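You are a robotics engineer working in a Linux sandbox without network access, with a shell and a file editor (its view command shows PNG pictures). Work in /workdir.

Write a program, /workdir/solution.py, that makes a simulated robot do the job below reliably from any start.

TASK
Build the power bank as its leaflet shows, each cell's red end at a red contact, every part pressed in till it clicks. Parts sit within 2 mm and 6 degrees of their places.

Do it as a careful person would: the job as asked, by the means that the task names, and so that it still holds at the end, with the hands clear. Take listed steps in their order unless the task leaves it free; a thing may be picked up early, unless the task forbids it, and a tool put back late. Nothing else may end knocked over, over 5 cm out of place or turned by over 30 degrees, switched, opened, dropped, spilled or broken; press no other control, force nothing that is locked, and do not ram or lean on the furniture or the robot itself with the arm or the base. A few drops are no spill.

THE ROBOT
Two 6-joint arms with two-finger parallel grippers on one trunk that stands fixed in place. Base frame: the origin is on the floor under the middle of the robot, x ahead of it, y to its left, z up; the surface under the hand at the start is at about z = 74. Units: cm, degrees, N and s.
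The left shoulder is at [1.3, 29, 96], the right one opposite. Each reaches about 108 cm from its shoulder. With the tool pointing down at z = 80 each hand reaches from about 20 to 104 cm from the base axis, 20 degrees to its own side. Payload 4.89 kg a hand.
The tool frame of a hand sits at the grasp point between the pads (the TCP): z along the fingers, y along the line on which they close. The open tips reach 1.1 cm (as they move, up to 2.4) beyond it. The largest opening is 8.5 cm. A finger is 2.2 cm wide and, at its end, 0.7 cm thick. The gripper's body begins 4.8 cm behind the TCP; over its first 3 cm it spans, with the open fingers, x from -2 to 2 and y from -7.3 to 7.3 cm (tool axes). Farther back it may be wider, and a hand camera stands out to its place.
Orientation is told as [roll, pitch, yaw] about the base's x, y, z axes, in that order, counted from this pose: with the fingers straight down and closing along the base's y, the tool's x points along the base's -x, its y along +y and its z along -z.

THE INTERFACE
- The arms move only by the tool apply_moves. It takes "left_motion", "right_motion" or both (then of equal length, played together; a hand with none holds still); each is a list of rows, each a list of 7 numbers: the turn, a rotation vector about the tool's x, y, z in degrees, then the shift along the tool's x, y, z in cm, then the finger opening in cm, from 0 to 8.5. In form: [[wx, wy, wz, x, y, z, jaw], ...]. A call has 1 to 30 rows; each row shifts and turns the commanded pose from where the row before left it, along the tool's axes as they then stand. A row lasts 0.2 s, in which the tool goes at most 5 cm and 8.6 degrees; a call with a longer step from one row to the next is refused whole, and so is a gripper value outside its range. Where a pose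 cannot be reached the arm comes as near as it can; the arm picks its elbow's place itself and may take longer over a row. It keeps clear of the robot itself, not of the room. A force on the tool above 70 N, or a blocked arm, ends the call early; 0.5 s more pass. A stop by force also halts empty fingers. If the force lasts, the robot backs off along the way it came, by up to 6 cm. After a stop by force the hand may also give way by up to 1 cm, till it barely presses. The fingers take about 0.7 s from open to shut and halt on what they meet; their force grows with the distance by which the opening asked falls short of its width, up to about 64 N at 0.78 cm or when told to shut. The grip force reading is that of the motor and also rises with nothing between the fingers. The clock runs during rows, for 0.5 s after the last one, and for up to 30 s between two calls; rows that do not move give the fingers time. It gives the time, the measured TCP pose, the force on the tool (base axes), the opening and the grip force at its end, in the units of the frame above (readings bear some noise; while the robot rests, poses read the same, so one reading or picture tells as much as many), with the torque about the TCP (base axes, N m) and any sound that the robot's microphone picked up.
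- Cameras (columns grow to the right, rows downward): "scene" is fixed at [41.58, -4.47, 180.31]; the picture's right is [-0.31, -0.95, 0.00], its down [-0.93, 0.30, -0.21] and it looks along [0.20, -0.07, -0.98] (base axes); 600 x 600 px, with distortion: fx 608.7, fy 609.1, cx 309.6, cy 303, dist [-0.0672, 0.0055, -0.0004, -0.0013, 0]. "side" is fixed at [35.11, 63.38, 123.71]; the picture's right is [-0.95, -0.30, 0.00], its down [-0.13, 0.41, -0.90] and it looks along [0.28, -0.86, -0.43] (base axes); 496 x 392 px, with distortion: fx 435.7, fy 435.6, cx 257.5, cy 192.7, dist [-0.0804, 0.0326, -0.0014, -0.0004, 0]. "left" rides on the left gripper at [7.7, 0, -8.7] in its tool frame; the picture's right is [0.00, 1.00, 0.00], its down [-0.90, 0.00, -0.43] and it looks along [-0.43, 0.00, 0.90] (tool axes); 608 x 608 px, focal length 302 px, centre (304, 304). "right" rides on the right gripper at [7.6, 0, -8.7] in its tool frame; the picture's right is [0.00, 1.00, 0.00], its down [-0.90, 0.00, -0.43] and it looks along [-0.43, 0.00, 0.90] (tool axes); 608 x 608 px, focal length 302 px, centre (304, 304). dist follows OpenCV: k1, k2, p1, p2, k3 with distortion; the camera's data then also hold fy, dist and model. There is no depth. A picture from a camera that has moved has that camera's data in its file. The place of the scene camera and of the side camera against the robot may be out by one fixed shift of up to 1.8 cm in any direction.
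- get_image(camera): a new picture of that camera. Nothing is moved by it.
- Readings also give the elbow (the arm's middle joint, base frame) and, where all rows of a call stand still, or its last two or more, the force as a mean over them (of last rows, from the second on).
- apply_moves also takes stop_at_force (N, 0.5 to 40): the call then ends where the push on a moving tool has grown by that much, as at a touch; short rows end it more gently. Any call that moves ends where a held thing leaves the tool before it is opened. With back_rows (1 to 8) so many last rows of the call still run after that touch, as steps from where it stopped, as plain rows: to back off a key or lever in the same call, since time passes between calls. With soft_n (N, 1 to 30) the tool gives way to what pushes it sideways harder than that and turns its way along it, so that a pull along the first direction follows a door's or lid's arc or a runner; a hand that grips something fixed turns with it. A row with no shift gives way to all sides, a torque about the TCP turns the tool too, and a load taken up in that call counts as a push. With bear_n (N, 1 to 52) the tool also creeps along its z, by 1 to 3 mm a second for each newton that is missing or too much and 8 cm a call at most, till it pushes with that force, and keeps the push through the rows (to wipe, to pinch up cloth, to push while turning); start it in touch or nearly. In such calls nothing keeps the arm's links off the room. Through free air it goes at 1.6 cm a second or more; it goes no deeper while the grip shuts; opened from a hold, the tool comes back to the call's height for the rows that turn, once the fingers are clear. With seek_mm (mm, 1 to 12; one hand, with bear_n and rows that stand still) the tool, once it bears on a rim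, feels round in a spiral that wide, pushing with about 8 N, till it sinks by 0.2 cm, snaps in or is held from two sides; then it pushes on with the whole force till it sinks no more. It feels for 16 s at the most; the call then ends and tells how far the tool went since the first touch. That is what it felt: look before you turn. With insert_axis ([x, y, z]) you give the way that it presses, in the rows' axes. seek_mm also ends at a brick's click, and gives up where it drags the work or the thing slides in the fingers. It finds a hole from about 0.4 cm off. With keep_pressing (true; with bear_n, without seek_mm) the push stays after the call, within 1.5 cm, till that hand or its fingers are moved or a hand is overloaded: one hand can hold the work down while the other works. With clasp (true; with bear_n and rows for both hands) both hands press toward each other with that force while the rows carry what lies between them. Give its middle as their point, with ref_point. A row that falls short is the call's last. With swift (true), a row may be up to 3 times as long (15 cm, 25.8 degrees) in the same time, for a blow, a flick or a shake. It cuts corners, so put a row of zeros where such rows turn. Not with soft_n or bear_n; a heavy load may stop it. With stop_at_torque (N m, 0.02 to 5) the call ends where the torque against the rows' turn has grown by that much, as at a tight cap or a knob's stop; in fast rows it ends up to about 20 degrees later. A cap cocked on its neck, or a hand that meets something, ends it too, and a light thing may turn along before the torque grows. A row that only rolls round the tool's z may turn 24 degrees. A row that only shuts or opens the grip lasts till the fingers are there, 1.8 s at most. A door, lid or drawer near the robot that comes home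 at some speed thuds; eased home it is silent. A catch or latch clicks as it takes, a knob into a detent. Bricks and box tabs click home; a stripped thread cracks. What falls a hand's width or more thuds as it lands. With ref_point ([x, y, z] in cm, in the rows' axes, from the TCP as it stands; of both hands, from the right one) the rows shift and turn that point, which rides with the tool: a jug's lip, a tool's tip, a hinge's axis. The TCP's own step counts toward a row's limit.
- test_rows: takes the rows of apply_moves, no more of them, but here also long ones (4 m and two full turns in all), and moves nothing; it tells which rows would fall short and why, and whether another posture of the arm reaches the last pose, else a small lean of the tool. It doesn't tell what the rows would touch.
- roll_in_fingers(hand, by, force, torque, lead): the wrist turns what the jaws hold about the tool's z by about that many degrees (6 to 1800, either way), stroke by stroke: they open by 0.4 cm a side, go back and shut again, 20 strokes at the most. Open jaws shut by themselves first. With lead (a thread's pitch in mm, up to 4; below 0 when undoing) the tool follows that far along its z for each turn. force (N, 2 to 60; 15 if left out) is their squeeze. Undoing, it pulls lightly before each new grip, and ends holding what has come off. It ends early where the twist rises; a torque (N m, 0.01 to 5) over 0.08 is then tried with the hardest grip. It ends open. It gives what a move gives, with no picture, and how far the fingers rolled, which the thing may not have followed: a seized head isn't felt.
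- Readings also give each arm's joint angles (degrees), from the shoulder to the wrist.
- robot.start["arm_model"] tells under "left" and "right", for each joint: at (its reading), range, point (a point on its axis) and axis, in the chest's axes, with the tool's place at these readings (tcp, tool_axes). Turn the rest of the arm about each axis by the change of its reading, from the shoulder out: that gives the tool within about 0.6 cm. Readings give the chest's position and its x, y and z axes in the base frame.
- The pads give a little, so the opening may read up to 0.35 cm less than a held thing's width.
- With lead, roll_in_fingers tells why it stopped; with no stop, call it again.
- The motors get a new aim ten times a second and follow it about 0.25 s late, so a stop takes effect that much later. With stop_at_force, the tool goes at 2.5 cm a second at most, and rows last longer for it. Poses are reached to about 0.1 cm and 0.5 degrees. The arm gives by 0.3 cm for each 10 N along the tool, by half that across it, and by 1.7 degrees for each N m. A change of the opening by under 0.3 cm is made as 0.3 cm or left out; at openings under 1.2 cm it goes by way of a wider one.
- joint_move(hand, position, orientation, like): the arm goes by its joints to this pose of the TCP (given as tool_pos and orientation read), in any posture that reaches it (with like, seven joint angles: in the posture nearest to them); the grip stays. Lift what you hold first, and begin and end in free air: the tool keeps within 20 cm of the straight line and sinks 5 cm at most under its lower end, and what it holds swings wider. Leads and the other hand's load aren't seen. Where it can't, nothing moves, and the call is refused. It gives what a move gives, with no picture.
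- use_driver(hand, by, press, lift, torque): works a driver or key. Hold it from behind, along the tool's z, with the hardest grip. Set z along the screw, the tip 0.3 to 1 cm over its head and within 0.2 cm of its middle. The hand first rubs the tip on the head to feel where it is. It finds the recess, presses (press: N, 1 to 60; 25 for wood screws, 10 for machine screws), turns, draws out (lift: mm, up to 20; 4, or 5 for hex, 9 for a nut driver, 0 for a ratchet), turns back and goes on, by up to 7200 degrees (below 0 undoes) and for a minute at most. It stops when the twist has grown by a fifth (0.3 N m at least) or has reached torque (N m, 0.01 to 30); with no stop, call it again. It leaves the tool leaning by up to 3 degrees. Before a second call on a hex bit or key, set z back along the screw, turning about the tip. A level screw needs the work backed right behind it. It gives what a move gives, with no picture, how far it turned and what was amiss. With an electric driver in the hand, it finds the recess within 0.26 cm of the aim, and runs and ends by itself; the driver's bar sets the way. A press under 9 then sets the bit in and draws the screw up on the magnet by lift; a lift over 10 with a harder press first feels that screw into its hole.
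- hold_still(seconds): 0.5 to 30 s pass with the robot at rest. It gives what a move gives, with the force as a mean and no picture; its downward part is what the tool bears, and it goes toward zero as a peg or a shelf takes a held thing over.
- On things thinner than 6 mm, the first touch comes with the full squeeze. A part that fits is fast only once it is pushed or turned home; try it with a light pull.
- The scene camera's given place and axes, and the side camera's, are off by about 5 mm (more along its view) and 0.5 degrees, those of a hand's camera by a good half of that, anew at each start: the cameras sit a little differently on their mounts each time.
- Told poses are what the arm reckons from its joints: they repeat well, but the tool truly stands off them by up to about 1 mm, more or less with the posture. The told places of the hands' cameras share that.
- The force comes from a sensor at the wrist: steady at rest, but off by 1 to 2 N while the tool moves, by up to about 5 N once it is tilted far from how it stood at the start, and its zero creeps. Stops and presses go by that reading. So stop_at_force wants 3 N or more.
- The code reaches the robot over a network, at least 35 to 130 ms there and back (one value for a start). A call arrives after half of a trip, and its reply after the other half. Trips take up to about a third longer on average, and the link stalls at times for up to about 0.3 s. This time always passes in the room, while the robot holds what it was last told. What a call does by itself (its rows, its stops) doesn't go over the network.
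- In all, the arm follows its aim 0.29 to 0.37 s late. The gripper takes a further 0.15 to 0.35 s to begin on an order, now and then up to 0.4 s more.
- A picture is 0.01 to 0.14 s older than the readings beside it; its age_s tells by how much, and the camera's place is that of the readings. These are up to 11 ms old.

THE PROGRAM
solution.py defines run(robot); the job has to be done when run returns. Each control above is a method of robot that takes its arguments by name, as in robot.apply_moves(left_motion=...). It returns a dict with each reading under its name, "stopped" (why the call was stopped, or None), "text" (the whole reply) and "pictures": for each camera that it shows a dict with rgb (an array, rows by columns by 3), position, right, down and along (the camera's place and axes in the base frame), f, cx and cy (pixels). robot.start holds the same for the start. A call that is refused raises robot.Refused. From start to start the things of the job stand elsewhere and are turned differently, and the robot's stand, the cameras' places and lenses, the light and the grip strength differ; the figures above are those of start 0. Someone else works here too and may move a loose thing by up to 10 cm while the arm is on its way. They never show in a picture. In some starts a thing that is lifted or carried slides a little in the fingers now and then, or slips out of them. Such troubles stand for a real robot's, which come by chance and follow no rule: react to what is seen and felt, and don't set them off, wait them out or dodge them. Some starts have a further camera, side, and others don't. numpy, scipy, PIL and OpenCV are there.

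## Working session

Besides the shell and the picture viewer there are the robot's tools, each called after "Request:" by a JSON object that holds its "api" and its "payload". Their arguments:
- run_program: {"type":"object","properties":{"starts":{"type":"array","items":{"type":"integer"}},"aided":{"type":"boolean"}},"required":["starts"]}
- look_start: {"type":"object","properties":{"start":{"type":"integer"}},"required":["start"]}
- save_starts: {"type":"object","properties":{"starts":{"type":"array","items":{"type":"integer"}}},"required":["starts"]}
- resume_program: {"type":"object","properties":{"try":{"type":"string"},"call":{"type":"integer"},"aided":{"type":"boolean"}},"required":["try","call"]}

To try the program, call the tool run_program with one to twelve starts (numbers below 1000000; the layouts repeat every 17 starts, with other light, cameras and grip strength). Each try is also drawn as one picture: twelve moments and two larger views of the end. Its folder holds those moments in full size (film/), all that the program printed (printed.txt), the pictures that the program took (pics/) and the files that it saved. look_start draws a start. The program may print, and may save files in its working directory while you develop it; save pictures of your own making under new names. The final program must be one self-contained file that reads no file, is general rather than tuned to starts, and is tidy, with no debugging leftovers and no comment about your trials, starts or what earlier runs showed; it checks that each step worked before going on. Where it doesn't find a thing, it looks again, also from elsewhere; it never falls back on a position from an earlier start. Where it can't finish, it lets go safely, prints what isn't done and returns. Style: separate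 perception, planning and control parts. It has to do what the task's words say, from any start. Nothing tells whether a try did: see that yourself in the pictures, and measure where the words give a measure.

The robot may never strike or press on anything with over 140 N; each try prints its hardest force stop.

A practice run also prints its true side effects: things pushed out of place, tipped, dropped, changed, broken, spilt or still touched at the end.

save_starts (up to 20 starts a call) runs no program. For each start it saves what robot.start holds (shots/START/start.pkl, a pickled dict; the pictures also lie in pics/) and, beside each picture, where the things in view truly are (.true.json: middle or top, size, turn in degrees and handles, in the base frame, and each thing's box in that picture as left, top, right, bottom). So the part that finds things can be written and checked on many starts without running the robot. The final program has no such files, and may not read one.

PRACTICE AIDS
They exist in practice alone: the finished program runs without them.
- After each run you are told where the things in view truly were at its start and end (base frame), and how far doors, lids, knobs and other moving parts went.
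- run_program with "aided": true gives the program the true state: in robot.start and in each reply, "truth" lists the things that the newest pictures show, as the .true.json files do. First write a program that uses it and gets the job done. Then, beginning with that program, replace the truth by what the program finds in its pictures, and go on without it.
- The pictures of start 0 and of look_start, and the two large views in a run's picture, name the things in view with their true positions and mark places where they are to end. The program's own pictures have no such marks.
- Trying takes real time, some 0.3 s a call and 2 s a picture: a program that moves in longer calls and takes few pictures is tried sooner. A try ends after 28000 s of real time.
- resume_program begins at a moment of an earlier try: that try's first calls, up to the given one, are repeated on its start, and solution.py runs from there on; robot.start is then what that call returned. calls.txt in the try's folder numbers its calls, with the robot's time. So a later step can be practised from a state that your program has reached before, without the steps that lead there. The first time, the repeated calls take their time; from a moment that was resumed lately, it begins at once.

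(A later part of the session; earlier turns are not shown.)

View /workdir/tmp/a.png

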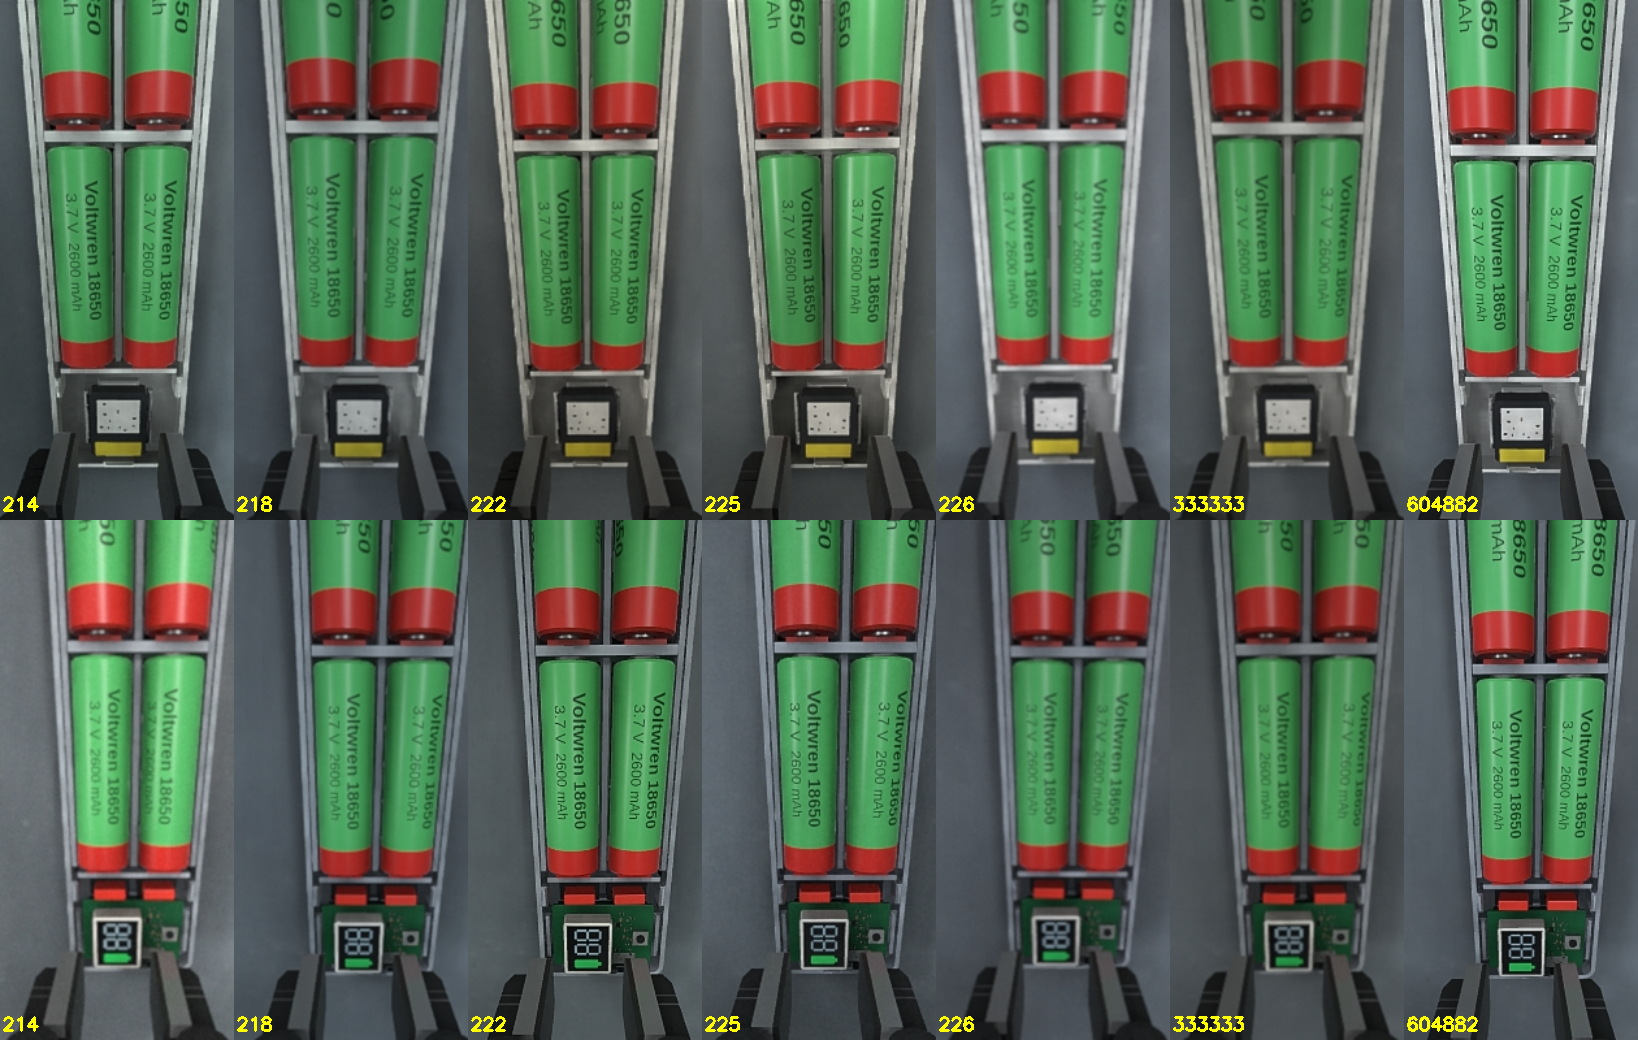

